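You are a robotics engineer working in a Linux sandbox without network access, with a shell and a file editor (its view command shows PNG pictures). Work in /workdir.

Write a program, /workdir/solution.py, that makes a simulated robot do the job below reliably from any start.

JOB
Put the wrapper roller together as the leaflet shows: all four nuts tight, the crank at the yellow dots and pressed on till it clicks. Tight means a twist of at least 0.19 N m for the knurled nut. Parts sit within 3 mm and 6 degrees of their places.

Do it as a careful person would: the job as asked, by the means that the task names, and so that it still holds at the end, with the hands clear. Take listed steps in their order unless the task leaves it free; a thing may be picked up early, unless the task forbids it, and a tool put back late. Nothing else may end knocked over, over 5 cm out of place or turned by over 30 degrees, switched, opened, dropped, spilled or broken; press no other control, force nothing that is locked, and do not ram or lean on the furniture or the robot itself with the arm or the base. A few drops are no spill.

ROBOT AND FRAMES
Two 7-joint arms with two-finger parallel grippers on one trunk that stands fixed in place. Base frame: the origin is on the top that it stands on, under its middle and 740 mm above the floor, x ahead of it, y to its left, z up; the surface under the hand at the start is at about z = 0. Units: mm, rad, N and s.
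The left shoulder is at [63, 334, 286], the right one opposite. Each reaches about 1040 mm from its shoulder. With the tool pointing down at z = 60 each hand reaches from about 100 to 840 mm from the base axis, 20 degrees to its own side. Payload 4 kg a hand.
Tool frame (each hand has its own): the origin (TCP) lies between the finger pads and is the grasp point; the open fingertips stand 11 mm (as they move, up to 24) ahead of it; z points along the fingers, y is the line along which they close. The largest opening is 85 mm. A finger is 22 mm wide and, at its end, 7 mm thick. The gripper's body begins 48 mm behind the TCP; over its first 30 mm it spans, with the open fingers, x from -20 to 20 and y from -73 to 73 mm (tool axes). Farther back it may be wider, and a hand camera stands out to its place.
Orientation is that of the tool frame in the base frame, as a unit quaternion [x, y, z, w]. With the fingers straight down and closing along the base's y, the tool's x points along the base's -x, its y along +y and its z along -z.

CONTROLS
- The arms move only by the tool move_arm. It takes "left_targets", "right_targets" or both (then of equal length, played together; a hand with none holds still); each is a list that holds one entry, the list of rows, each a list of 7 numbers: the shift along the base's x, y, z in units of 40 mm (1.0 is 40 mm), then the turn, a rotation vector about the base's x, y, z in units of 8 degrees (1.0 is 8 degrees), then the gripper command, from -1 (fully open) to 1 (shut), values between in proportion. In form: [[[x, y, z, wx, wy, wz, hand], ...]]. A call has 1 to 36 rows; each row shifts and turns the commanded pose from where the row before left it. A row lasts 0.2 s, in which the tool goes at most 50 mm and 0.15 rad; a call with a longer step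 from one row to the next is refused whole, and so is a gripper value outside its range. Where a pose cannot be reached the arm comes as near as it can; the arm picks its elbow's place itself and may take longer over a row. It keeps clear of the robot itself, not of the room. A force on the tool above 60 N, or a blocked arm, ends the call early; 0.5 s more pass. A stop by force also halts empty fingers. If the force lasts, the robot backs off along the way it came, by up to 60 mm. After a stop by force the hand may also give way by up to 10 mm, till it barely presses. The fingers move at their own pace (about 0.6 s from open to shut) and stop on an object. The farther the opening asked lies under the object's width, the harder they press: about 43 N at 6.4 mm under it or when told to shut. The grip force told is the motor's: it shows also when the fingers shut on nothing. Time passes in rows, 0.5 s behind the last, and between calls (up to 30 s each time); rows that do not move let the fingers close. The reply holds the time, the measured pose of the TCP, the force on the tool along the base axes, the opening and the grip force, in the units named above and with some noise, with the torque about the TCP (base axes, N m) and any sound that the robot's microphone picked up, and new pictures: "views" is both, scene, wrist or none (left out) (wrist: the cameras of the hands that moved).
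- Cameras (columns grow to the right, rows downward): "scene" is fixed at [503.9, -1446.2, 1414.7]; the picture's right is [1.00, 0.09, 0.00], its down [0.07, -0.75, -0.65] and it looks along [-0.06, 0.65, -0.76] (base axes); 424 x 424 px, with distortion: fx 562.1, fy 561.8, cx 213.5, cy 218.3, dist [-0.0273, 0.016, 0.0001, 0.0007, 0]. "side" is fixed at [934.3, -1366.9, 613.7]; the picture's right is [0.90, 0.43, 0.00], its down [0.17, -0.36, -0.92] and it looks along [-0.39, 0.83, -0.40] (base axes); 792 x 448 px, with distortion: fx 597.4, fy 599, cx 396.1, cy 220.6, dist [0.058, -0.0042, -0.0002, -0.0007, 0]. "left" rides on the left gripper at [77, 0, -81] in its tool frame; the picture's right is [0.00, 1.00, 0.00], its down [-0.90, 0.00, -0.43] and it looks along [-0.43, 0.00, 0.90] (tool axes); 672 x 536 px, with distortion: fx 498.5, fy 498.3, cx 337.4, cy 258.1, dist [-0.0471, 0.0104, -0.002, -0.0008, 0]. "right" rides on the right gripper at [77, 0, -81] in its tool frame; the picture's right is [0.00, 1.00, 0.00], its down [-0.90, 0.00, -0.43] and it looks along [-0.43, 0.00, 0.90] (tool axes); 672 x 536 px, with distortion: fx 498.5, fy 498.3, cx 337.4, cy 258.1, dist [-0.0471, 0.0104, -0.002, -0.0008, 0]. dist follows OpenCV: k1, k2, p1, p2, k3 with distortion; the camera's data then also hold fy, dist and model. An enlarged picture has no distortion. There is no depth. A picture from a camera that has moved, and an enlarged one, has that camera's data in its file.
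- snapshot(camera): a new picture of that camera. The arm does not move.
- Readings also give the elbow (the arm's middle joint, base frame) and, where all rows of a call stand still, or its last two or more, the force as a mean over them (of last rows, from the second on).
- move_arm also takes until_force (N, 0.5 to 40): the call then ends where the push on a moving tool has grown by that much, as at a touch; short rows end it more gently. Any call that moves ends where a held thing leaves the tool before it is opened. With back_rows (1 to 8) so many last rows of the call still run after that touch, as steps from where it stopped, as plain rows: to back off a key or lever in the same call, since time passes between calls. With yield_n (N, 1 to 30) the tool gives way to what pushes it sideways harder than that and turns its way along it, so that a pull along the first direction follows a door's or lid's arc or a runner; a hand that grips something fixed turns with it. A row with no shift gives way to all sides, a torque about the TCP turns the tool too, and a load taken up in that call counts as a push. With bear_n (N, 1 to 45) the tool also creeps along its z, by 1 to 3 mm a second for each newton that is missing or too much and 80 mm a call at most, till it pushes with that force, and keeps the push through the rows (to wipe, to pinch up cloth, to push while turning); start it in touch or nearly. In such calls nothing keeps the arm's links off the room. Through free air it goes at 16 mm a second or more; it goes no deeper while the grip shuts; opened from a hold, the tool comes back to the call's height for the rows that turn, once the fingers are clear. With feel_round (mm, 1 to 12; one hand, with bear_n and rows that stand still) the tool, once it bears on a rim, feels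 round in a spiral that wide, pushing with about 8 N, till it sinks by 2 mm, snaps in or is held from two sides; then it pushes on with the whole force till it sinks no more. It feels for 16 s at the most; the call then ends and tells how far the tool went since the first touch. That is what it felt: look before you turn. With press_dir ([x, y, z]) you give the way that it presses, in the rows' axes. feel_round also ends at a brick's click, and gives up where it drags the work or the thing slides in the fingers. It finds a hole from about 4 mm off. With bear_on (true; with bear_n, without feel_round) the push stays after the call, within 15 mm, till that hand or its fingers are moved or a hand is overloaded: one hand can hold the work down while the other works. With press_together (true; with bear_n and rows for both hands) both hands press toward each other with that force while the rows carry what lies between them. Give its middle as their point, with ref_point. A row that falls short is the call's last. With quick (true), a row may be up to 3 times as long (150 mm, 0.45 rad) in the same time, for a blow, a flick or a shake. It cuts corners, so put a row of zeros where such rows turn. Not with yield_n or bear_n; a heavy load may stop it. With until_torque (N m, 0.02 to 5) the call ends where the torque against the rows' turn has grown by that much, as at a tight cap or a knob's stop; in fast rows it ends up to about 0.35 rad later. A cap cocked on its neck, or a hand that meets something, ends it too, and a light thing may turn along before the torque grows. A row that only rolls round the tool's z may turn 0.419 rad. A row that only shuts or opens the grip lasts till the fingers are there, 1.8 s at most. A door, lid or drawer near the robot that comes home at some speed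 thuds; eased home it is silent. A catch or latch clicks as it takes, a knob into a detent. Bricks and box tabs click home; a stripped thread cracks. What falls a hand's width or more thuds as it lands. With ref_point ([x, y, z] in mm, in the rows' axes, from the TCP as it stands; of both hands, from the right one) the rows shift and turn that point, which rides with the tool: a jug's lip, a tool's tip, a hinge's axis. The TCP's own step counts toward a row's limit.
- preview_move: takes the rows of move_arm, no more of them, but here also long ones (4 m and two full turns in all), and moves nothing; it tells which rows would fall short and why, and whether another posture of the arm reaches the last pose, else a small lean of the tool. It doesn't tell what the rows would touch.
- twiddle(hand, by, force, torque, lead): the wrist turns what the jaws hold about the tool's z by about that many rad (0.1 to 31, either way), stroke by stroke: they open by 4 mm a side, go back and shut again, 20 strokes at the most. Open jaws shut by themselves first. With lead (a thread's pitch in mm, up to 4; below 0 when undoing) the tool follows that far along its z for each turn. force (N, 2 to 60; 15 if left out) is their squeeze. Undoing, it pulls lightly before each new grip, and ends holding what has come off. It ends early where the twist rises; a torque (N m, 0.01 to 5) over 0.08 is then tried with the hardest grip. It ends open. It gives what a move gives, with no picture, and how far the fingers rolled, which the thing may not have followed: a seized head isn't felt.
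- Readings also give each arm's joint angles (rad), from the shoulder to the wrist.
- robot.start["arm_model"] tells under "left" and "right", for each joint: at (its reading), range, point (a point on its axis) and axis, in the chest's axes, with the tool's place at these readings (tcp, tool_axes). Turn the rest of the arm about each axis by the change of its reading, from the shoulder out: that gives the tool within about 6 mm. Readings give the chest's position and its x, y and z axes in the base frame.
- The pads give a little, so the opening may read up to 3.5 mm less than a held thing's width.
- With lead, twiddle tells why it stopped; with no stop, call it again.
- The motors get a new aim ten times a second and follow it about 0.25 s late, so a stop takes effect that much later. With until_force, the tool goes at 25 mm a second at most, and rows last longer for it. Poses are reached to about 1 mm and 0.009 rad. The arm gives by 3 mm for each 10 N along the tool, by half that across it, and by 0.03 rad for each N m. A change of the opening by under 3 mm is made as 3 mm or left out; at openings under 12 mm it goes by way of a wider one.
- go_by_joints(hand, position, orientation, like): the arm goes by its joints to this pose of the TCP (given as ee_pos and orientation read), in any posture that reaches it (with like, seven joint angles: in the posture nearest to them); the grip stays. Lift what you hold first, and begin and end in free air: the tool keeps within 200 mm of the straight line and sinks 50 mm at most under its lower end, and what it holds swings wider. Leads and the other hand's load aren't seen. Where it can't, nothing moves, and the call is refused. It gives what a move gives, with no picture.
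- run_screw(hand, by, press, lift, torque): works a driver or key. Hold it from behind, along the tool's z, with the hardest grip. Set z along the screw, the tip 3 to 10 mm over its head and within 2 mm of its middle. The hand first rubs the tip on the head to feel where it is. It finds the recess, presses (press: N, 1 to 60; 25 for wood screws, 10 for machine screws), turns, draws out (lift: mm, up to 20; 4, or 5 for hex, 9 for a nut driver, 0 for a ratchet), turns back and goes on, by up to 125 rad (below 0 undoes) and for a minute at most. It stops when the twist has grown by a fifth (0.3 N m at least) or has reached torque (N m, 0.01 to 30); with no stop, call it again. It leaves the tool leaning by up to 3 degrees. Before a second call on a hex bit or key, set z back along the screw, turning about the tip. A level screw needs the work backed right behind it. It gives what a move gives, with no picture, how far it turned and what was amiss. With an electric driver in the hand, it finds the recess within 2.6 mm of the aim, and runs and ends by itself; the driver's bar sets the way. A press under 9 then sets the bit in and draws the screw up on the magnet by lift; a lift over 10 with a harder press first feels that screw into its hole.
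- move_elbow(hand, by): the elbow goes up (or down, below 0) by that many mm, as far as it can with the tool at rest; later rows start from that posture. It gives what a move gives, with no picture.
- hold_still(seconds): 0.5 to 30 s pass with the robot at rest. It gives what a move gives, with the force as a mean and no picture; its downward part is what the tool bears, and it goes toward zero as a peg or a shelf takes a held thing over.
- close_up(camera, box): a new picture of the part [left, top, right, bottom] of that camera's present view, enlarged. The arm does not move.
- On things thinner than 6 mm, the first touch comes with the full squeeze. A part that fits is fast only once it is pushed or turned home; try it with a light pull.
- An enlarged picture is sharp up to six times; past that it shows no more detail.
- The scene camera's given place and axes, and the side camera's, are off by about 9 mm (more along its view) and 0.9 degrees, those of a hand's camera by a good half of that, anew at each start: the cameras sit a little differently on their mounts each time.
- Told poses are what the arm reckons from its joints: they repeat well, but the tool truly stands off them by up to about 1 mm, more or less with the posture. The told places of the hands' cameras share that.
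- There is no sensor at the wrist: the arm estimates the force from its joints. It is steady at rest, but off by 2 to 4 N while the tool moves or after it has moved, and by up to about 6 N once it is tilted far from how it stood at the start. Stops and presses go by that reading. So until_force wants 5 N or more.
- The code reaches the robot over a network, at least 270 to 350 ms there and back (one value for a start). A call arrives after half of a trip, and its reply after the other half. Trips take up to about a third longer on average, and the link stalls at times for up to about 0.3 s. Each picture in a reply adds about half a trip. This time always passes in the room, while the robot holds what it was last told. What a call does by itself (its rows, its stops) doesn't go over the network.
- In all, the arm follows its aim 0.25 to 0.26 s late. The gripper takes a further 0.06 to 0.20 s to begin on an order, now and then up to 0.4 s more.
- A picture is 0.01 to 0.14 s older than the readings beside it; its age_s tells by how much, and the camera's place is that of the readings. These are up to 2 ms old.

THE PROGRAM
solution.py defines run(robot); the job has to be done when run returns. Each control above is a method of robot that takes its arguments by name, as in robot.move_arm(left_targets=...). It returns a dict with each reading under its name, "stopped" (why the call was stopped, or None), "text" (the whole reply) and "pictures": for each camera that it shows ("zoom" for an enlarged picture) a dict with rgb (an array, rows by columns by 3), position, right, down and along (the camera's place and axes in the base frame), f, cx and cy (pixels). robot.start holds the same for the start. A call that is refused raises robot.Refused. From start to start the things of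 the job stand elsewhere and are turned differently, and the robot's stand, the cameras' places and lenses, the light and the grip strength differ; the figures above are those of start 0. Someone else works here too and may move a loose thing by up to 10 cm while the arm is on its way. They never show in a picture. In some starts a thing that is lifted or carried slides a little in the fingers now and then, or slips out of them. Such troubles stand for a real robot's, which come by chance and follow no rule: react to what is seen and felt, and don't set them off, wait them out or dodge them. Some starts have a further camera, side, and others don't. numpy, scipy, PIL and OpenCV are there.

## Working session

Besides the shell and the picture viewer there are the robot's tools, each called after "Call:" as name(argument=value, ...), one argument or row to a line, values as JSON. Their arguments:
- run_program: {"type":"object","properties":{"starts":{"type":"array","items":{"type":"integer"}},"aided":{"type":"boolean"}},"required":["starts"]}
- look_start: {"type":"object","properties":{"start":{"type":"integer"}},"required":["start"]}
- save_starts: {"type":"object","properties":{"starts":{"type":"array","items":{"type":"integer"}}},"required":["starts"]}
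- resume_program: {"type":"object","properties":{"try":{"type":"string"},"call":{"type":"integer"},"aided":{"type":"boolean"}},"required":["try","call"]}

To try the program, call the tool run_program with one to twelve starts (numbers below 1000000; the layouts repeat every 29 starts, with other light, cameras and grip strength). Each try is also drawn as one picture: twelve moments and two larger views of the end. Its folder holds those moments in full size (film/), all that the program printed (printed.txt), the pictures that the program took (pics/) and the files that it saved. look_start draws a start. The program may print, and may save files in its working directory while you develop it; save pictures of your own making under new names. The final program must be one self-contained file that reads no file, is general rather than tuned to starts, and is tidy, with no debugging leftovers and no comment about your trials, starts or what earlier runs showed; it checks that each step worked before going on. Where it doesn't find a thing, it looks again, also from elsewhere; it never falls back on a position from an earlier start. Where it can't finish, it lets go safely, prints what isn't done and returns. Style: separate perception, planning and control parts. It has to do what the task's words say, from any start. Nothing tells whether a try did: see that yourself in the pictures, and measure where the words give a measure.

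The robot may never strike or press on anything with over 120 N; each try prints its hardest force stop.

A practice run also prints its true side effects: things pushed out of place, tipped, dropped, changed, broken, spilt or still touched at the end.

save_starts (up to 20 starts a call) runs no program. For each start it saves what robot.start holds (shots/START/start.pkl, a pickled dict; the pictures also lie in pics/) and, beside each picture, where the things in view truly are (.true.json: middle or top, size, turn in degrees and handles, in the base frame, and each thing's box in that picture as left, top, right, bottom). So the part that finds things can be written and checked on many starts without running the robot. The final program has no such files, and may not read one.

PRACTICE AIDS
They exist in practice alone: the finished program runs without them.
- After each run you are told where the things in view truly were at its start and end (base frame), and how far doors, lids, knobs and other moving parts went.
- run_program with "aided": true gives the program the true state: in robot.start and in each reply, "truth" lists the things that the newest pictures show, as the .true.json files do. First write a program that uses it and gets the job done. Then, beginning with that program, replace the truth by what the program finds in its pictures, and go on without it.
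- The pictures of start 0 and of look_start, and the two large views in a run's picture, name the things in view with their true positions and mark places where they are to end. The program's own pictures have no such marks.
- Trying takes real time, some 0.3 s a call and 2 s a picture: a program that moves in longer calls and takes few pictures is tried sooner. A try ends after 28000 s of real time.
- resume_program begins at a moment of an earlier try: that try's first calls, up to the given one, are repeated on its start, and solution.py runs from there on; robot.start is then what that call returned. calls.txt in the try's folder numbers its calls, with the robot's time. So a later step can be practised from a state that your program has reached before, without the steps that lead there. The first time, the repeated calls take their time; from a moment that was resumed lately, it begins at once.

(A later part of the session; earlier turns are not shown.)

```bash
cd /workdir; cat src/d_finding.py
```

```text
def plate_grey(views, plate):
    """The plate's colour, against which all other colours are judged."""
    return np.median(np.vstack([v.rgb[v.silhouette(plate) & ~v.silhouette(v.hand)] for v in views]), 0)


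def paint_mask(view, paint, grey):
    """The pixels that have one of the parts' colours."""
    hue, depth, light = cv2.cvtColor(view.smooth / grey.astype(np.float32), cv2.COLOR_RGB2HSV).transpose(2, 0, 1)
    if paint == "red":
        return ((hue < 14) | (hue > 345)) & (depth > 0.35)
    if paint == "brass":
        return (hue > 28) & (hue < 72) & ((depth > 0.56) | (hue > 46) & (depth > 0.24) & (light > 1.2))
    if paint == "wood":
        return (hue > 28) & (hue < 42) & (depth > 0.27) & (depth < 0.58)
    if paint == "blue":
        return (hue > 195) & (hue < 245) & (depth > 0.3)
    if paint == "black":
        return (depth < 0.27) & (light < 0.85)
    size = int(13 * view.scale(view.cast(view.middle, 0)[0])) | 1
    around = cv2.morphologyEx(light, cv2.MORPH_CLOSE, cv2.getStructuringElement(cv2.MORPH_ELLIPSE, (size, size)))
    return (depth < 0.3) & (light < 0.72 * around)


def upward(up):
    """The turn that brings a direction to the top."""
    return pose(turn=Rotation.align_vectors([Z], [up])[0].as_matrix())


def resting(kind, up, spot, yaw):
    """A part on the table with its middle over a spot, and one of its directions upward."""
    shape, turn = PARTS[kind].shape, spin(Z, yaw) @ upward(up)
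    shift = np.r_[spot[:2] - place(turn, shape.centre)[:2], -place(turn, shape.corners)[:, 2].min()]
    return Body(shape, pose(shift) @ turn, kind)


def tilt_of(body):
    """How far a part would have to be tipped to lie as it is laid out."""
    return min(np.arccos(np.clip((body.pose @ inverse(turn))[2, 2], -1, 1)) for turn in PARTS[body.kind].turns)


def slide(view, guesses, spread, tolerance):
    """Slide the outlines of some bodies over the picture, up to spread mm; gives them best first."""
    scale = view.scale(guesses[0].centre)
    stride = max(1, int(round(tolerance * scale)))
    shifts = np.arange(-int(spread * scale / stride), int(spread * scale / stride) + 1) * stride
    maps = np.array([cv2.dilate(m, np.ones((2 * stride - 1,) * 2)) for m in view.edge_maps])
    maps = np.pad(maps - 0.6 * maps.mean(0), ((0, 0), (1, 1), (1, 1)))
    found = []
    for body in guesses:
        _, pixels, normals = view.trace(body, everywhere=True)
        keep = slice(None, None, len(pixels) // 120 + 1)
        which = direction_bins(normals[keep])
        columns, rows = (np.clip(np.round(pixels[keep, i, None] + shifts).astype(int) + 1, 0, view.size[i] + 1)
                         for i in (0, 1))
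        scores = maps[which[:, None, None], rows[:, :, None], columns[:, None]].mean(0)
        row, column = np.unravel_index(scores.argmax(), scores.shape)
        spot = view.cast(view.project(body.centre) + shifts[[column, row]], body.centre[2])[0]
        found.append((-scores.max(), len(found), body.at(pose(spot - body.centre) @ body.pose)))
    return [body for _, _, body in sorted(found)]


def best_fit(view, guesses, spread, blockers, leeway=ON_TABLE):
    """The best of some guesses, slid over the picture and refined: (support, body)."""
    tolerance = min(0.065 * guesses[0].shape.radius, 5)
    fits = [refine([view], guess, leeway, 2 * tolerance + 1, blockers, rounds=5)
            for guess in slide(view, guesses, spread, tolerance)[:4]]
    return max(((view.support(fit, blockers), fit) for fit in fits), key=lambda pair: pair[0])


def stray_paint(view, kind, grey, known):
    """Where a view shows a part's paint, and which pixels lie clear of some known bodies."""
    free = np.ones(view.rgb.shape[:2], np.uint8)
    for body in [view.hand] + known:
        free[view.silhouette(body)] = 0
    return paint_mask(view, PARTS[kind].paint, grey), cv2.erode(free, np.ones((5, 5))) > 0


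def find_parts(view, kind, rests, grey, known, allowed):
    """Parts of one kind that a view shows on the table beside the known bodies, at spots that a test allows."""
    part = PARTS[kind]
    painted, free = stray_paint(view, kind, grey, known)
    left = (painted & free).astype(np.float32)
    blur = 0.5 * part.patch * view.scale(view.cast(view.middle, 0)[0])
    found = []
    for _ in range(25):
        _, peak, _, pixel = cv2.minMaxLoc(cv2.GaussianBlur(left, (0, 0), blur))
        if peak < 0.3:
            break
        cv2.circle(left, pixel, int(2.5 * blur), 0, -1)
        fits = []
        for up in rests:
            symmetry = sum(turn[2, 2] > 0.99 for turn in part.turns) if abs(up[2]) > 0.99 else 1
            guesses = [resting(kind, up, np.zeros(3), yaw) for yaw in np.arange(0, 2 * np.pi / symmetry, 7.5 * DEG)]
            spot = view.cast(pixel, place(guesses[0].pose, part.mark)[2])[0]
            if allowed(spot):
                guesses = [guess.at(pose(spot - place(guess.pose, part.mark)) @ guess.pose) for guess in guesses]
                fits.append(best_fit(view, guesses, part.spread, known))
        support, body = max(fits, key=lambda pair: pair[0], default=(0, None))
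        if support > part.proof[0] and view.sight(body, known) > 0.7 and not any(body.overlaps(b) for b in known + found):
            inside = view.silhouette(body) & free
            if np.sum(painted & inside) > part.proof[1] * np.sum(inside):
                found.append(body)
                left[cv2.dilate(inside.astype(np.uint8), np.ones((7, 7))) > 0] = 0
    return found


def joint_fit(views, guess, known, reach):
    """A body fitted freely to several views: (support, body)."""
    body = refine(views, guess, np.r_[[reach] * 3, [reach / guess.shape.radius] * 3], reach, known, rounds=8)
    sights = np.array([view.sight(body, known) for view in views])
    supports = np.array([view.support(body, known) for view in views])
    return float(sights @ supports / max(sights.sum(), 0.5 * len(views))), body


def paint_points(views, kind, grey, known, centre, count):
    """Points in the room round a centre where several views show a part's paint, each with its best view."""
    part = PARTS[kind]
    pitch = min(part.patch / 2, 6)
    side = np.arange(-140, 141, pitch)
    points = np.stack(np.meshgrid(side + centre[0], side + centre[1], np.arange(5, ROD_TOP, pitch)), -1).reshape(-1, 3)
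    alike = [body for body in known if body.kind in PARTS and PARTS[body.kind].paint == part.paint]
    votes = []
    for view in views:
        painted, free = stray_paint(view, kind, grey, alike)
        density = cv2.GaussianBlur((painted & free).astype(np.float32), (0, 0), 0.5 * part.patch * view.scale(centre))
        pixels = view.project(points)
        columns, rows = np.clip(np.round(pixels).astype(int), 0, view.size - 1).T
        votes.append(density[rows, columns] * view.contains(pixels))
    votes = np.array(votes)
    scores = np.sort(votes, 0)[-2:].prod(0) * (0.3 + votes.min(0))
    likely = np.flatnonzero(scores > 0.01)
    likely = likely[np.argsort(-scores[likely])][:20000]
    likely = likely[np.min([body.distance(points[likely]) for body in known], 0) > 1]
    for _ in range(count):
        if len(likely):
            best = likely[0]
            yield points[best], views[votes[:, best].argmax()]
            likely = likely[norm(points[likely] - points[best]) > 1.2 * part.patch + 6]


def attitudes(kind):
    """Turns that cover all the ways in which a part may lie."""
    part = PARTS[kind]
    count = 130 if part.spindle is None else 50 + 8 * int(part.shape.radius)
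    height, angle = 1 - (2 * np.arange(count) + 1) / count, np.arange(count) * np.pi * (3 - np.sqrt(5))
    ups = np.c_[np.sqrt(1 - height ** 2) * np.cos(angle), np.sqrt(1 - height ** 2) * np.sin(angle), height]
    if part.spindle is not None:
        return [inverse(upward(up)) @ upward(part.spindle) for up in ups]
    return [spin(Z, yaw) @ upward(up) for up in [*ups, *part.rests] for yaw in np.arange(0, 360, 18) * DEG]


def look_alikes(body):
    """A part in the same place but turned by quarter turns, as far as it then fills much the same room."""
    mark = PARTS[body.kind].mark
    turned = [body.at(body.pose @ pose(mark, turn) @ pose(-mark)) for turn in Rotation.create_group("O").as_matrix()]
    return [other for other in turned if body.distance(other.corners).max() < 0.4 * body.shape.radius]


def oddness(body, known):
    """By how many mm a part would have to be sunk into what bears it, or to float above it."""
    solids = [Body(SLAB, other.pose) if other.shape is PLATE else other for other in known]
    bottom = body.corners[:, 2].min()
    sunk = -min([bottom] + [body.gap_to(other, 0.0) for other in solids])
    afloat = min([bottom] + [body.gap_to(other, 8.0) for other in known])
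    return max(sunk, min(afloat, 5.0))


def find_fallen(views, kind, grey, known, centre, guesses):
    """A part that lies in any way near a centre, or as one of some guesses has it; None if it is not seen."""
    part, turns = PARTS[kind], attitudes(kind)
    fits = [(0.0, None)]

    def consider(guess, reach):
        support, body = joint_fit(views, joint_fit(views, guess, known, reach)[1], known, 2)
        fits.append((support - 0.08 * max(oddness(body, known) - 1.2, 0), body))
        fits.sort(key=lambda pair: -pair[0])

    for guess in guesses:
        consider(guess, 3)
    for point, view in paint_points(views, kind, grey, known, centre, int(np.clip(8000 / len(turns), 3, 20))):
        if fits[0][0] > part.proof[0] + 0.05:
            break
        bodies = [Body(part.shape, pose(point - place(turn, part.mark)) @ turn, kind) for turn in turns]
        bodies = [body for body in bodies if body.corners[:, 2].min() > -0.3 * part.spread - 8]
        tolerance = min(0.12 * part.shape.radius, 6)
        for body in slide(view, bodies, 0.7 * part.spread, tolerance)[:len(turns) // 100 + 3]:
            ray = unit(body.centre - view.eye) * part.spread
            shifted = [body.at(pose(share * ray) @ body.pose) for share in np.linspace(-0.8, 0.8, 9)]
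            consider(max(shifted, key=lambda guess: sum(other.evidence(guess, body) for other in views)), 1.5 * tolerance)
    for _, body in fits[:2]:
        for guess in look_alikes(body) if body else []:
            consider(guess, 0.15 * part.shape.radius)
    score, body = fits[0]
    log("  fallen", kind, round(score, 2), body and body.centre, body and body.pose[2, :3])
    return settled(body) if score > 0.8 * part.proof[0] else None


def settled(body):
    """A part's measured pose, tidied: a round part turned its usual way up, one on the table laid flat."""
    part = PARTS[body.kind]
    if part.spindle is not None:
        options = [body.pose @ spin(part.spindle, angle) for angle in np.arange(360) * DEG]
        body = body.at(max(options, key=lambda option: option[2, :3] @ (Z if part.spindle[0] else X)))
    up = max(part.rests, key=lambda up: body.pose[2, :3] @ up)
    flat = resting(body.kind, up, body.centre, heading(body.pose @ inverse(upward(up))))
    return flat if norm(flat.corners - body.corners).max() < 3 else body


def find_leaflet(views, plate):
    """The leaflet on its stand behind the plate."""
    guesses = [Body(LEAFLET, plate.pose @ pose((x, LEAFLET_Y, 0)), "leaflet") for x in range(-120, 121, 8)]
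    views = sorted(views, key=lambda view: -view.sight(guesses[len(guesses) // 2]))[:4]

    def evidence(body):
        return sum(view.pulls(body, 4 * view.scale(body.centre))[3].sum() for view in views)

    return refine(views, max(guesses, key=evidence), reach=8)


def find_rollers(view, plate, grey):
    """The cradle and the rollers in it, as far as a view shows them."""
    guesses = [Body(CRADLE, plate.pose @ pose((0, CRADLE_Y, 0)) @ spin(Z, yaw * DEG), "cradle") for yaw in range(-12, 13, 3)]
    support, cradle = best_fit(view, guesses, 60, [])
    berths = [cradle.pose @ pose((0, y * CRADLE_PITCH / 2, CRADLE_AXIS)) @ turn for y in (-1, 1) for turn in HALF_TURN]
    found = [cradle]
    for kind in ("drive roller", "pressure roller"):
        painted = paint_mask(view, PARTS[kind].paint, grey)
        gears = [painted[view.silhouette(Body(GEAR, berth))] for berth in berths]
        shares = [gear.mean() if len(gear) else 0 for gear in gears]
        guess = Body(PARTS[kind].shape, berths[int(np.argmax(shares))], kind)
        found.append(refine([view], guess, np.array([5, 1, 1e-3, 1e-5, 1e-5, 0.01]), 5, [cradle], guess.pose[:3, :3]))
        if max(shares) < 0.25 or view.support(found[-1], [cradle]) < PARTS[kind].proof[0]:
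            found.pop()
    return found if support > 0.4 else []


def sighted(view, body, blockers):
    """A loose part where a view shows it, near where it was thought to be; None if it is not there."""
    for guesses, spread in (([body], 0), ([body.at(nudged(body.pose, np.r_[np.zeros(5), a * DEG], body.centre))
                                           for a in range(-15, 16, 5)], 12)):
        support, seen = best_fit(view, guesses, spread, blockers)
        if support > 0.7 * PARTS[body.kind].proof[0]:
            return seen
    return None


def held_pose(view, expected, blockers):
    """A held part as a view shows it. It can slide and swing between the pads, but hardly across them."""
    tool = view.hand.pose
    pads = place(tool, 14 * Z)

    def fitted(guess):
        fit = refine([view], guess, np.array([0.7, 0.7, 2, 0.012, 0.08, 0.012]), 2.5, blockers, tool[:3, :3], 8, pads)
        return view.support(fit, blockers), fit

    support, held = fitted(expected)
    slid = [expected.at(nudged(expected.pose, np.r_[tool[:3, :3] @ (x, 0, z), angle * DEG * tool[:3, 1]], pads))
            for x, z, angle in itertools.product(range(-9, 10, 3), range(-6, 13, 3), range(-21, 22, 7))]
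    slid.sort(key=lambda guess: -view.evidence(guess, expected))
    rival_support, rival = max(map(fitted, slid[:5]), key=lambda pair: pair[0])
    if rival_support > support + 0.1: log("   rival", round(support, 2), round(rival_support, 2), pose_error(held.pose, rival.pose))
    return rival if rival_support > support + 0.12 else held


def seat_in_view(view, world, step, held):
    """A step's seat as this view shows its guides."""
    blockers = world.bodies() + [held]
    plate = refine([view], world.plate, np.array([1, 1, 0.7, 0.002, 0.002, 0.004]), 1.5,
                   [body for body in blockers if body is not world.plate])
    shift = plate.pose @ inverse(world.plate.pose)
    errors = []
    for name in step.guides:
        known = world.fitted[name]
        guide = refine([view], known.at(shift @ known.pose), np.array([1, 1, 0.3, 0.005, 0.005, 0.02]), 1.5,
                       [body for body in blockers if body is not known])
        errors.append(place(inverse(plate.pose), guide.pose[:3, 3]) - next(s for s in STEPS if s.name == name).seat[:3, 3])
        log("   guide", errors[-1], rotation_between(known.pose, guide.pose) / DEG, round(view.support(guide, [b for b in blockers if b is not known]), 2))
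    log("   plate", plate.pose[:3, 3] - world.plate.pose[:3, 3], rotation_between(world.plate.pose, plate.pose) / DEG,
        round(view.support(plate, [b for b in blockers if b is not world.plate]), 2))
    return plate.pose @ pose(np.mean(errors, 0) * (1, 1, 0) if errors else np.zeros(3)) @ step.seat


def misplacement(body, seat):
    """How far a part is from a seat, as the shift of its middle and the tilt (or turn) that matters."""
    part = PARTS[body.kind]
    shift = body.centre - place(seat, part.shape.centre)
    if part.spindle is not None:
        return shift, np.arccos(np.clip(body.pose[:3, :3] @ part.spindle @ seat[:3, :3] @ part.spindle, -1, 1))
    if body.kind == "crank":
        return (body.pose - seat)[:3, 3], np.arccos(np.clip(body.pose[:3, 0] @ seat[:3, 0], -1, 1))
    return shift, min(norm(rotation_between(body.pose, seat @ turn)) for turn in part.turns)


def hanging_crank(view, seat, blockers):
    """The crank on its shaft, swung as a view shows it."""
    guesses = [Body(PARTS["crank"].shape, seat @ spin(X, angle * DEG), "crank") for angle in range(-45, 46, 5)]
    fits = [refine([view], guess, np.array([2, 0.5, 0.3, 0.1, 0.005, 0.005]), 3, blockers, seat[:3, :3], 6, seat[:3, 3])
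            for guess in guesses]
    return max(fits, key=lambda fit: view.support(fit, blockers))


def covered(view, spots, blockers):
    """On which spots of the table a view would have shown a part."""
    inside = view.contains(view.project(spots), 45) & (unit(view.eye - spots)[:, 2] > 0.65)
    for offset in (0 * Z, (20, 0, 5), (-20, 0, 5), (0, 20, 5), (0, -20, 5), (0, 0, FRAME_HEIGHT)):
        inside &= view.shows(spots + offset + Z, blockers if offset[2] == 0 else ())
    return inside
```

```bash
cd /workdir; cat src/f_control.py src/h_job.py
```

```text
# ======================================================================================
# CONTROL: moving one arm and its gripper
# ======================================================================================

class Setback(Exception):
    """A step did not work out; it may be tried again."""


class Lost(Setback):
    """A part is not where it was thought to be; it should lie near a spot, and may have fallen there."""

    def __init__(self, message, kind, spot, fallen=True):
        super().__init__(message)
        self.kind, self.spot, self.fallen = kind, spot * (1, 1, 0), fallen


class Arm:
    """One arm: what it last read, where it was told to be, and its moves."""

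    def __init__(self, robot, side):
        self.robot, self.side = robot, side
        self.reading = robot.start
        self.kinematics = Kinematics(robot.start, side)
        self.aim = self.tool
        self.command = -1.0
        self.heard = ""

    def _call(self, control, **arguments):
        self.reading = getattr(self.robot, control)(**arguments)
        self.heard += str(self.reading.get("heard") or "")
        if self.reading.get("heard"): log("   HEARD", self.reading["heard"])
        return self.reading["stopped"]

    def read(self, name):
        return np.array(self.reading[f"{self.side}_{name}"], float)

    @property
    def tool(self):
        return pose(self.read("ee_pos"), Rotation.from_quat(self.read("orientation")).as_matrix())

    @property
    def gap(self):
        return float(self.read("finger_gap"))

    def _rows(self, path, stride=np.inf, turn=np.inf):
        rows = []
        for a, b in zip([self.aim] + path, path):
            shift, rotation = b[:3, 3] - a[:3, 3], rotation_between(a, b)
            count = int(max(1, np.ceil(norm(shift) / stride), np.ceil(norm(rotation) / turn)))
            rows += [[*(shift / count / 40).tolist(), *(rotation / count / (8 * DEG)).tolist(), self.command]] * count
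        return rows

    def _play(self, rows, **options):
        return self._call("move_arm", **{f"{self.side}_targets": [rows]}, **options)

    def _stay(self, count, **options):
        return self._play([[0.0] * 6 + [self.command]] * count, **options)

    def reaches(self, path):
        """Whether the robot says that it can follow a path from where it is."""
        try:
            reply = self.robot.preview_move(**{f"{self.side}_targets": [self._rows(path)]})
        except self.robot.Refused:
            return False
        if "fall short" in reply["text"]: log("   preview", reply["text"][:300])
        return "fall short" not in reply["text"]

    def follow(self, path, stride=44.0, **options):
        """Go through some poses; gives the reason if it was stopped."""
        rows, stopped = self._rows(path, stride, 0.14), None
        for first in range(0, len(rows), 36):
            stopped = stopped or self._play(rows[first:first + 36], **options)
        self.aim = path[-1]
        if stopped: log("   stopped", stopped)
        if stopped or norm(self.tool[:3, 3] - self.aim[:3, 3]) > 5:
            self.rest()
            self.aim = self.tool
        return stopped

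    def rest(self, seconds=0.5):
        self._call("hold_still", seconds=seconds)

    def settle(self, goal):
        """Creep up on a pose nearby until the readings agree with it."""
        self.follow([nudged(self.aim, pose_error(self.tool, goal), self.aim[:3, 3])] * 3, 8)
        for _ in range(3):
            error = pose_error(self.tool, goal)
            if norm(error[:2]) < 0.45 and abs(error[2]) < 0.7 and norm(error[3:]) < 0.4 * DEG:
                break
            self.follow([nudged(self.aim, 0.7 * error, self.aim[:3, 3])] * 3, 8)

    def feel(self, way, width, force=8):
        """Bear on a rim and feel round for the opening."""
        self._stay(2, bear_n=force, feel_round=width, press_dir=way.tolist())
        log("   feel", self.reading["stopped"])
        self.rest()
        self.aim = self.tool

    def bear(self, way, force):
        """Push along a way with a force."""
        self._stay(3, bear_n=force, press_dir=way.tolist())
        self.rest()
        self.aim = self.tool

    def open_to(self, opening):
        self.command = float(np.clip(1 - 2 * opening / FULL_OPENING, -1, 1))
        self._stay(1)

    def screw(self, angle, torque):
        """Turn a nut down, stroke by stroke; gives how far the fingers rolled and why they stopped."""
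        stopped = self._call("twiddle", hand=self.side, by=angle, force=15, torque=torque, lead=THREAD_PITCH)
        self.aim = self.tool
        return float(self.reading.get("fingers rolled", 0)), stopped or ""

    def straighten(self):
        """Raise the elbow if it has sagged to one side; the tool stays where it is."""
        arm = self.kinematics
        sag = arm.shoulder[2] + arm.upper_arm * np.cos(arm.droop(self.aim)) - self.read("elbow")[2]
        if sag > 30:
            before = self.read("joint angles"), self.tool
            self._call("move_elbow", hand=self.side, by=float(sag))
            log("   elbow", sag, before[0], self.read("joint angles"), pose_error(before[1], self.tool)[:3], self.reading["stopped"])

    @property
    def flipped(self):
        """Whether the arm reaches over its own back, where its first joints come to their ends."""
        return self.read("joint angles")[1] < 0 < self.kinematics.droop(self.aim) - 0.1

    def take_posture(self, joints):
        """Go by the joints into a posture; gives whether it got there."""
        goal = self.kinematics.forward(joints)[0]
        try:
            stopped = self._call("go_by_joints", hand=self.side, position=goal[:3, 3].tolist(), like=joints.tolist(),
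                                 orientation=Rotation.from_matrix(goal[:3, :3]).as_quat().tolist())
        except self.robot.Refused:
            return False
        self.aim = self.tool
        return not stopped


class Job:
    """The whole assembly."""

    def __init__(self, robot):
        self.world = World([])
        self.right, self.left = (Hand(robot, side, self.world) for side in ("right", "left"))
        shoulders = [hand.arm.kinematics.shoulder for hand in (self.right, self.left)]
        self.world.room.append(Body(stand_shape(shoulders), np.eye(4), "stand"))
        self.hand = self.right
        self.grey = None
        self.last_seen = {}

    def use(self, hand):
        """Go on with this hand, the other one out of the way."""
        if hand is not self.hand:
            log("USE", hand.side)
            self.hand.park()
            self.hand = hand
        hand.unpark()
        if not hand.calibrated:
            hand.calibrate(self.world.plate)

    def find_workplace(self):
        """Find the plate, calibrate the camera on it, and find what stands behind it."""
        hand, world = self.hand, self.world
        for spot in ((380, -300, 0), (300, -220, 0), (330, -380, 0), (420, -220, 0), (250, -300, 0), (450, -400, 0)):
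            view = hand.look_at(np.array(spot, float), 470, 90 * DEG)
            plate = view and find_plate(view, world.room)
            if plate:
                break
        else:
            raise Setback("the plate was not found")
        world.plate, views = hand.calibrate(plate)
        self.grey = plate_grey(views, world.plate)
        wall = Body(WALL, world.plate.pose @ pose(LEAFLET_Y * Y), "wall")
        world.room.append(wall)
        for facing in (105, 60, 150):
            view = hand.look_at(place(world.plate.pose, (0, CRADLE_Y, 40)), 400, heading(world.plate.pose) + facing * DEG)
            found = find_rollers(view, world.plate, self.grey) if view else []
            views += [view] if view else []
            if len(found) == 3:
                break
        else:
            raise Setback("the rollers were not found")
        world.room += [found[0], find_leaflet(views, world.plate)]
        world.loose += found[1:]
        return views

    def notice(self, view, all_rests):
        """Add the missing parts that a view shows."""
        world = self.world
        for kind in ("frame", "ramp", "block", "bar", "crank", "nut", "drive roller", "pressure roller"):
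            if kind in world.missing():
                rests = [up for tier in PARTS[kind].tiers[:None if all_rests else 1] for up in tier[:4]]
                world.loose += find_parts(view, kind, rests, self.grey, world.bodies(), world.on_bench)

    def survey(self, centre, radius, views=(), all_rests=False):
        """Look over the table about a point until no part is missing."""
        world = self.world
        spots = world.spots(30)
        spots = spots[norm((spots - centre)[:, :2]) < radius]
        views = list(views)
        for _ in range(20):
            for view in views:
                self.notice(view, all_rests)
            for view in views:
                spots = spots[~covered(view, spots, world.bodies())]
            spots = spots[np.min([body.distance(spots + 5 * Z) for body in world.bodies()], 0) > 8]
            log("survey", len(spots), world.missing())
            if not world.missing() or not len(spots):
                return
            weights = np.exp(-2 * (norm(spots - centre) / radius) ** 2)
            target = spots[np.argmax((norm(spots[:, None] - spots) < 150) @ weights)]
            views = list(filter(None, [self.hand.look_at(target, 430)]))
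            spots = spots[norm(spots - target) > (45 if views else 100)]

    def examine(self, kind, spot, step, guesses=()):
        """Look from several sides for a part that fell about a spot; it may have gone onto its guides or into its seat."""
        world, hand = self.world, self.hand
        facing = heading(hand.arm.aim @ TOOL_DOWN)
        views = [hand.look_at(spot * (1, 1, 0) + 35 * Z, 320, facing + turn * DEG, -10 * DEG) for turn in (0, 110, -110)]
        views, seat = list(filter(None, views)), world.plate.pose @ step.seat
        guided = kind == step.kind != "crank" and norm((spot - seat[:3, 3])[:2]) < 60
        if guided:
            guesses = [Body(PARTS[kind].shape, pose(height * Z) @ seat, kind)
                       for height in np.arange(0, step.entry + step.release[2, 3] + 3, 3)]
        body = find_fallen(views, kind, self.grey, world.bodies(), spot, guesses) if len(views) > 1 else None
        if body:
            shift, tilt = misplacement(body, seat)
            guided = guided and norm(shift[:2]) < 3 and tilt < 6 * DEG
            log("  examined", shift, tilt / DEG)
            if guided and kind == "nut" and abs(shift[2] - THREAD_LENGTH) < 3:
                hand.run_down(step)
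            elif guided and kind != "nut" and abs(shift[2]) < 2.5:
                world.fitted[step.name] = body.at(seat)
            else:
                world.loose.append(body)
        return views

    def rummage(self, centre, radius, step, views=()):
        """Look over the table for parts that may lie any way up, and make sure of each from several sides."""
        loose = self.world.loose
        known = len(loose)
        self.survey(centre, radius, views, all_rests=True)
        for body in loose[known:]:
            loose.remove(body)
            self.examine(body.kind, body.centre, step, [body])

    def search(self, lost, step):
        """Look for a part about where it was lost."""
        self.last_seen[lost.kind] = lost.spot
        self.hand.clear_off()
        views = self.examine(lost.kind, lost.spot, step) if lost.fallen else []
        if lost.kind in self.world.missing():
            self.use(self.right)
            if lost.fallen:
                self.rummage(lost.spot, 260, step, views)
            else:
                self.survey(lost.spot, 160)
                if lost.kind in self.world.missing():
                    self.examine(lost.kind, lost.spot, step)

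    def hunt(self, step):
        """Look everywhere for the part that a step needs."""
        world, middle = self.world, self.world.plate.centre * (1, 1, 0)
        self.use(self.right)
        self.rummage(middle, 620, step)
        spot = self.last_seen.get(step.kind, middle)
        for place_to_look in [spot, middle, *circle(spot, Z, 180, 6)[0]]:
            if step.name in world.fitted or any(body.kind == step.kind for body in world.loose):
                return
            if world.on_bench(place_to_look):
                self.examine(step.kind, place_to_look, step)

    def attempt(self, step):
        """Fetch a part for a step and fit it, or else move something so that one can be fetched."""
        world = self.world
        hands = (self.right, self.left)
        parts = [body for body in world.loose if body.kind == step.kind]
        for taker in (hand for hand in hands if hand.planner.serves(step)):
            plans = [(plan[0] + norm(body.centre - world.plate.centre) / 1000, plan[1], body) for body in parts
                     for plan in [taker.planner.direct(body, step, world.bodies(body))] if plan]
            if plans:
                _, grasp, body = min(plans, key=lambda plan: plan[0])
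                self.use(taker)
                taker.pick(body, grasp)
                return taker.insert(step)
            errands = itertools.chain(((body, step) for body in parts),
                                      ((other, None) for body in parts for other in self.right.planner.blockers(body)))
            for body, purpose in errands:
                for hand in hands:
                    plan = hand.planner.relay(body, purpose, taker.planner)
                    if plan:
                        log("  RELAY", body.kind, hand.side, plan[1][0].centre)
                        self.use(hand)
                        hand.pick(body, plan[0])
                        return hand.put_down(*plan[1])
        raise Setback(f"no {step.kind} can be gripped")

    def set_aside(self):
        """Put down whatever the hand still holds."""
        hand = self.hand
        if hand.load:
            held = hand.load.at(hand.arm.tool @ hand.load.pose)
            for release in sorted(releases(held.kind, hand.grasp), key=lambda way: (PARTS[held.kind].tier(way.rest), way.cost)):
                put = hand.planner.shelf(held, hand.grasp, release, hand.planner, lambda put: True)
                if put:
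                    return hand.put_down(*put)
            hand.lay_down()

    def prepare(self):
        self.left.park()
        views = self.find_workplace()
        for _ in range(2):
            if self.world.missing():
                self.survey(self.world.plate.centre * (1, 1, 0), 620, views)
            views = []

    def do(self, step):
        """Do one step, recovering from what goes wrong on the way."""
        clue, reason, hunts = None, "", 2
        for _ in range(24):
            try:
                self.set_aside()
                if clue:
                    lost, clue = clue, None
                    self.search(lost, step)
                elif any(body.kind == step.kind for body in self.world.loose):
                    self.attempt(step)
                elif hunts:
                    hunts -= 1
                    self.hunt(step)
                else:
                    reason = f"no {step.kind} was found"
            except Lost as lost:
                log("LOST", lost)
                clue, reason = lost, lost
            except Setback as setback:
                log("SETBACK", setback)
                reason = setback
            if step.name in self.world.fitted:
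                return
        raise Setback(reason)
```

```bash
cd /workdir; cat src/g_hand.py
```

```text
class Hand:
    """One arm with its camera, at work on the things of the world."""

    PARKED = {"left": (0.8, -0.3, 0, 0.9, 0, 0.9), "right": (-0.3, -0.3, 0, 0.9, 0, 0.9)}
    TIGHT, TIGHT_ENOUGH = 0.28, 0.22

    def __init__(self, robot, side, world):
        self.robot, self.side, self.world = robot, side, world
        self.arm = Arm(robot, side)
        self.planner = Planner(self.arm.kinematics, world)
        self.mount = inverse(self.arm.tool) @ told_camera(robot.start["pictures"][side])
        self.mount_error = np.eye(4)
        self.calibrated = False
        self.load = None
        self.width = 0.0

    # ---- getting about

    def park(self):
        """Draw the arm up and back, out of the other one's way."""
        arm = self.arm
        arm.follow([arm.kinematics.within_reach(pose(max(250 - arm.aim[2, 3], 0) * Z) @ arm.aim)])
        arm.follow([arm.kinematics.within_reach(pose((-20, -20, max(380 - arm.aim[2, 3], 0))) @ arm.aim)])
        arm.take_posture(np.r_[self.PARKED[self.side], arm.read("joint angles")[6]])

    def clear_off(self):
        """Draw the empty hand straight up from among the things."""
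        arm = self.arm
        arm.follow([arm.kinematics.within_reach(pose(max(ROD_TOP + 45 - arm.aim[2, 3], 0) * Z) @ arm.aim, 6)], 8, until_force=15)

    def unpark(self):
        """Bring the hand down from its parking posture."""
        if self.arm.aim[2, 3] > 600 and not self.arm.take_posture(self.arm.kinematics.posture(self.planner.home())):
            raise Setback(f"the {self.side} arm does not come down")

    def move(self, path, stride=44.0, **options):
        """Follow a path that should be free."""
        stopped = self.arm.follow(path, stride, **options)
        self.check_hold()
        if stopped or norm(self.arm.tool[:3, 3] - path[-1][:3, 3]) > 8:
            raise Setback(f"the {self.side} arm did not get there ({stopped})")

    def travel(self, goal):
        """Go up, across and down to a pose, if need be from a fresh posture; gives False if there is no way."""
        if self.arm.flipped and not self.load:
            self.hop(goal)
        return self.swing(goal) or self.hop(goal) and self.swing(goal)

    def swing(self, goal):
        arm = self.arm
        for route in itertools.islice(self.planner.routes(arm.aim, goal, arm.gap, self.load), 5):
            if arm.reaches(route):
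                self.move(route)
                arm.straighten()
                return True
        return False

    def hop(self, goal):
        """Rise, and go by the joints into a fresh posture on the way to a pose; gives whether the arm moved so."""
        arm = self.arm
        arm.follow([self.planner.aloft(arm.aim, arm.gap, self.load)], 20, until_force=15)
        joints = arm.read("joint angles")
        hopped = any(np.abs(posture - joints).max() > 0.1 and arm.take_posture(posture)
                     for posture in self.planner.hops(joints, goal, arm.gap, self.load))
        log("   hop", hopped, joints, arm.read("joint angles"))
        self.check_hold()
        return hopped

    @property
    def squeeze(self):
        """How far under the width of what it holds the gripper is told to close."""
        return max(9, self.width / 3)

    def check_hold(self):
        if self.load and self.arm.gap < self.width - self.squeeze + 3.5:
            load, self.load = self.load.at(self.arm.tool @ self.load.pose), None
            raise Lost(f"the {load.kind} slipped out of the fingers", load.kind, load.centre)

    # ---- looking

    def view(self):
        self.arm.rest()
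        self.check_hold()
        picture = self.robot.snapshot(camera=self.side)["pictures"][self.side]
        fingers = Body(finger_shape(round(self.arm.gap)), told_camera(picture) @ inverse(self.mount))
        return View(picture, self.mount_error, fingers)

    def look_at(self, point, distance, facing=None, lean=-22 * DEG):
        """A view of a point from about that far, or None if the camera can't get there."""
        facing = heading(self.arm.aim @ TOOL_DOWN) if facing is None else facing
        for tool in itertools.islice(self.planner.viewpoints(self.mount, point, distance, facing, lean), 0, 16, 4):
            if self.travel(tool):
                if not self.load and self.arm.gap < 80:
                    self.arm.open_to(FULL_OPENING)
                return self.view()
        return None

    def calibrate(self, plate):
        """Look at the plate from many sides to learn how the camera sits; gives the plate and the views."""
        views = []
        for facing, lean, distance in ((105, -25, 330), (135, 12, 400), (180, -5, 340), (225, 10, 400),
                                       (270, -25, 330), (330, 0, 340), (60, -10, 330), (20, 0, 330), (300, 10, 330)):
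            tool = tool_pose((0, 0, 0), heading(plate.pose) + facing * DEG, lean * DEG)
            tool[:3, 3] = place(plate.pose, 45 * Z) - place(tool @ self.mount, distance * Z)
            near = self.arm.kinematics.within_reach(tool, 25)
            if len(views) < 6 and norm(near[:3, 3] - tool[:3, 3]) < 50 and self.arm.kinematics.effort(near) < 1:
                if self.travel(near):
                    views.append(self.view())
        if len(views) < 3:
            raise Setback("the plate could not be seen from enough sides")
        fitted = list(self.world.fitted.values())
        self.mount_error, plate = calibrate(views, plate, fitted)
        supports = [view.support(plate, fitted) for view in views]
        log("calibrated", self.mount_error[:3, 3], np.round(supports, 2), plate.pose[:3, 3])
        if np.median(supports) < 0.5:
            raise Setback("the views of the plate do not agree")
        self.calibrated = True
        return plate, views

    # ---- picking up and putting down

    def pick(self, body, grasp):
        """Grip a loose part and lift it."""
        arm, world = self.arm, self.world
        arm.open_to(grasp.opening)
        if not self.travel(arm.kinematics.within_reach(backed(body.pose @ grasp.tool, 65), 6)):
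            self.planner.failed.append(body.pose @ grasp.tool)
            raise Setback(f"there is no way to the {body.kind}")
        view = self.view()
        seen = sighted(view, body, world.bodies(body))
        world.loose.remove(body)
        if seen is None:
            self.planner.failed.append(body.pose @ grasp.tool)
            raise Lost(f"the {body.kind} is not where it was", body.kind, body.centre, body.corners[:, 2].min() > 1)
        world.loose.append(seen)
        log("  pick", body.kind, seen.centre, "off", seen.centre - body.centre, rotation_between(body.pose, seen.pose)[2] / DEG,
            "support", round(view.support(seen, world.bodies(seen)), 2), "lean", round(np.arccos(min(1, -arm.tool[2, 2])) / DEG))
        if norm(seen.corners - body.corners).max() > 6:
            raise Setback(f"the {body.kind} lies otherwise than thought")
        offset = arm.tool[:3, 3] - view.hand.pose[:3, 3]
        tool = pose(offset) @ seen.pose @ grasp.tool
        retreat = [backed(tool, distance) for distance in (30, 65)]
        if not arm.reaches([retreat[0], tool]):
            self.planner.failed.append(tool)
            raise Setback(f"the arm does not reach the {body.kind}")
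        stopped = arm.follow([backed(tool, 45)], 10, until_force=8) or arm.follow([tool], 5, until_force=8)
        if not stopped:
            arm.settle(tool)
            self.width = grasp.width
            arm.open_to(self.width - self.squeeze)
            log("  gap", arm.gap, arm.read("gripper_force"), arm.read("wrist_force"))
        world.loose.remove(seen)
        if stopped or not grasp.width - 4.5 < arm.gap < grasp.width + 2.5:
            self.planner.failed.append(tool)
            arm.open_to(grasp.opening)
            arm.follow(retreat[1:], 20)
            raise Lost(f"the fingers missed the {body.kind}", body.kind, seen.centre, seen.corners[:, 2].min() > 1)
        self.load = seen.at(inverse(grasp.tool))
        way_out = [arm.kinematics.within_reach(stage, 6) for stage in self.planner.way_out(seen, tool)]
        self.move(way_out[:1], 4)
        self.move(way_out[1:], 12)

    @property
    def grasp(self):
        return Grasp(inverse(self.load.pose), self.width, self.width, 0)

    def inspect_load(self, view):
        """Measure how the held part sits in the fingers."""
        tool = view.hand.pose
        held = held_pose(view, self.load.at(tool @ self.load.pose), self.world.bodies())
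        change = pose_error(self.load.pose, inverse(tool) @ held.pose)
        log("  load", change[:3], change[3:] / DEG, round(view.support(held, self.world.bodies()), 2), self.arm.gap)
        self.load = held.at(inverse(tool) @ held.pose)
        return held

    def let_go(self, play):
        """Open the fingers a little and draw them back."""
        arm = self.arm
        self.load = None
        arm.open_to(self.width + play)
        arm.follow([arm.kinematics.within_reach(backed(arm.aim, 40), 4)], 8, until_force=15)

    def put_down(self, put, release):
        """Let the held part go at a pose on the table, from which it comes to lie as put."""
        arm = self.arm
        if not self.travel(backed(release @ inverse(self.load.pose), 35)):
            self.planner.failed.append(release @ inverse(self.load.pose))
            raise Setback("there is no way to a free spot")
        self.inspect_load(self.view())
        tool = release @ inverse(self.load.pose)
        tool[2, 3] += max(1.5 - hand_at(tool, self.width + 10).corners[:, 2].min(), 0)
        flat = norm(self.load.at(tool @ self.load.pose).corners - put.corners).max() < 1.5
        if not arm.follow([pose(8 * Z) @ tool], 10, until_force=12):
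            arm.follow([pose(-2 * flat * Z) @ tool], 1.5, until_force=5)
        self.check_hold()
        flat &= norm(arm.tool[:3, 3] - tool[:3, 3]) < 4
        log("  put down", put.kind, put.centre, put.pose[2, :3], flat, pose_error(tool, arm.tool)[:3])
        self.let_go(18 if flat else 10)
        if not flat:
            raise Lost(f"the {put.kind} was left to tip over", put.kind, put.centre)
        self.world.loose.append(put)

    def lay_down(self):
        """Lower the held part until it touches something, and let it go there."""
        arm, load = self.arm, self.load
        arm.follow([pose(-load.at(arm.aim @ load.pose).corners[:, 2].min() * Z) @ arm.aim], 5, until_force=6)
        spot = place(arm.tool @ load.pose, load.shape.centre)
        self.let_go(10)
        raise Lost(f"the {load.kind} had to be laid down", load.kind, spot)

    # ---- fitting

    def present(self, step):
        """Carry the held part to its seat; gives the turn with which it goes in."""
        world = self.world
        for _ in range(2):
            fit = self.planner.fitting(step, self.grasp, world.bodies())
            if fit is None:
                break
            if self.travel(self.planner.over_seat(step, fit[1]) @ inverse(self.load.pose)):
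                return fit[1]
            self.planner.failed.append(world.plate.pose @ step.seat @ step.release @ fit[1] @ inverse(self.load.pose))
        raise Setback(f"the {step.name} can't be brought to its place as it is held")

    def line_up(self, step, turn, distance):
        """Bring the held part in line with its seat, that far off; gives the tool's pose for letting it go."""
        arm = self.arm
        for _ in range(4):
            view = self.view()
            held = self.inspect_load(view)
            seat = seat_in_view(view, self.world, step, held)
            goal = pose(arm.tool[:3, 3] - view.hand.pose[:3, 3]) @ seat @ step.release @ turn @ inverse(self.load.pose)
            way = seat[:3, :3] @ (inverse(step.seat)[:3, :3] @ step.way)
            there = pose(distance * way) @ goal
            error = pose_error(arm.tool, there)
            log("  line up", error[:3], error[3:] / DEG)
            if norm(error[:3] - way * (error[:3] @ way)) < 0.7 and norm(error[:3]) < 2 and norm(error[3:]) < 0.6 * DEG:
                break
            if error[2] < -14:
                arm.settle(pose(-error[2] * Z) @ there)
                self.move([pose(error[2] * Z) @ arm.aim], 5, until_force=8)
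            else:
                arm.settle(there)
        return goal, way

    def push(self, goal, way, stages, force):
        """Go straight toward a goal in stages of (distance left, stride); gives the distance left at the end."""
        arm = self.arm
        for left, stride in stages:
            step = left - (arm.tool[:3, 3] - goal[:3, 3]) @ way
            if step < 0 and arm.follow([pose(step * way) @ arm.aim], stride, until_force=force):
                break
        arm.rest()
        self.check_hold()
        error = pose_error(goal, arm.tool)
        log("  pushed", error[:3], error[3:] / DEG, arm.read("wrist_force"), arm.read("torque"))
        return error[:3] @ way

    def feed(self, goal, way, entry, slack=2.0):
        """Push the held part along its guides, feeling round where it catches; gives whether it got there."""
        stages = [(max(entry - 20, 5), 2), (5, 5), (-3, 1.5)]
        left = self.push(goal, way, stages, 7)
        for _ in range(3):
            if left < slack:
                break
            self.arm.feel(-way, 3)
            before, left = left, self.push(goal, way, stages, 7)
            if before - left < 1.5:
                break
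        return left < slack

    def press_on(self, goal, way, entry):
        """Press the held crank on till it clicks, and draw the roller back to its middle; gives whether it clicked."""
        arm = self.arm
        arm.heard = ""
        if not self.feed(goal, way, entry, 6):
            return False
        for force in range(8, 27, 3):
            if "snap" not in arm.heard and "click" not in arm.heard:
                arm.bear(-way, force)
                self.check_hold()
                log("  bear", force, pose_error(goal, arm.tool)[:3] @ way, arm.read("wrist_force") @ way)
        if "snap" not in arm.heard and "click" not in arm.heard:
            return False
        home = arm.tool[:3, 3] @ way
        for _ in range(16):
            arm.follow([pose(1.5 * way) @ arm.aim] * 2, 5)
            log("  draw", pose_error(goal, arm.tool)[:3] @ way, arm.read("wrist_force") @ way)
            if arm.tool[:3, 3] @ way > home + 4.2:
                break
        return True

    def plumb(self, crank):
        """Close the fingers loosely round the crank's handle where it should hang."""
        arm, others = self.arm, self.world.bodies()
        for grasp in self.planner.grasps(crank):
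            tool = crank.pose @ grasp.tool
            if min(self.planner.room_for(backed(tool, distance), 60, others + [crank]) for distance in (0, 30, 65)) > 3:
                arm.open_to(60)
                if self.travel(backed(tool, 65)) and not arm.follow([tool], 5, until_force=8):
                    arm.settle(tool)
                    arm.open_to(30)
                    arm.open_to(22)
                    arm.open_to(40)
                arm.follow([backed(arm.aim, 40)], 8, until_force=15)
                return

    def tighten(self, nut):
        """Run a nut down from the start of its thread and tighten it; gives whether it is tight."""
        arm = self.arm
        arm.open_to(34)
        arm.follow([over_nut(nut, arm.aim)], 5, until_force=10)
        arm.settle(arm.aim)
        expected, rolled, tight = 2 * np.pi * THREAD_LENGTH / THREAD_PITCH, 0.0, False
        for _ in range(10):
            angle, stopped = arm.screw(float(np.clip(expected + 3 - rolled, 5, 21)),
                                       self.TIGHT if rolled < expected + 6 else self.TIGHT_ENOUGH)
            rolled += angle
            log("  screw", angle, stopped, arm.tool[:3, 3] - nut[:3, 3], arm.gap)
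            tight = "torque asked" in stopped and rolled > expected - 7
            if tight or "nothing" in stopped or rolled > expected + 16:
                break
        arm.open_to(36)
        arm.follow([arm.kinematics.within_reach(backed(arm.aim, 40), 4)], 8, until_force=15)
        return tight

    def run_down(self, step):
        """Tighten a nut that already sits on its rod."""
        nut = self.world.plate.pose @ step.seat @ step.release
        tools = [over_nut(nut, tool_pose(np.zeros(3), facing)) for facing in np.arange(0, 360, 30) * DEG]
        self.arm.open_to(40)
        if not self.travel(backed(min(tools, key=self.planner.effort), 40)) or not self.tighten(nut):
            raise Lost(f"the {step.name} did not get tight", step.kind, nut[:3, 3])
        self.confirm(step)

    def insert(self, step):
        """Put the held part into its seat, make it fast if it has to be, and let it go."""
        arm = self.arm
        turn = self.present(step)
        for _ in range(3):
            goal, way = self.line_up(step, turn, step.entry + 4)
            if (self.press_on if step.kind == "crank" else self.feed)(goal, way, step.entry):
                break
            self.move([pose((step.entry + 4 - (arm.tool - goal)[:3, 3] @ way) * way) @ arm.aim], 5, until_force=20)
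        else:
            self.planner.failed.append(goal)
            raise Setback(f"the {step.name} does not go in")
        if step.kind == "nut":
            nut, self.load = goal @ self.load.pose, None
            if not self.tighten(nut):
                raise Lost(f"the {step.name} did not get tight", step.kind, nut[:3, 3])
        else:
            self.let_go(25 if step.kind == "crank" else 8)
        self.confirm(step)

    def confirm(self, step):
        """Look whether a part that has been let go sits in its place; a crank is made to hang straight."""
        world, known = self.world, self.world.bodies()
        seat = world.plate.pose @ step.seat
        seen = body = Body(PARTS[step.kind].shape, seat, step.kind)
        for _ in range(3 if step.kind == "crank" else 0):
            self.arm.rest(3)
            seen = hanging_crank(self.view(), seat, known)
            log("  crank hangs", rotation_between(seat, seen.pose) @ seat[:3, 0] / DEG, place(inverse(seat), seen.pose[:3, 3]))
            if norm(rotation_between(seat, seen.pose)) < 3 * DEG:
                break
            self.plumb(body)
        views = [self.view()]
        for turn in (90, -90, 180, None):
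            support, seen = joint_fit(views, seen, known, 2.5)
            shift, tilt = misplacement(seen, seat)
            log("  confirm", round(support, 2), seat[:3, :3].T @ shift, tilt / DEG)
            if support > 0.45 and norm(shift) < (3 if len(views) > 1 else 4) and tilt < 5 * DEG:
                world.fitted[step.name] = body
                return
            if turn is not None:
                views += filter(None, [self.look_at(body.centre, 230, heading(views[0].hand.pose @ TOOL_DOWN) + turn * DEG)])
        raise Lost(f"the {step.name} does not sit in its place", step.kind, body.centre)
```

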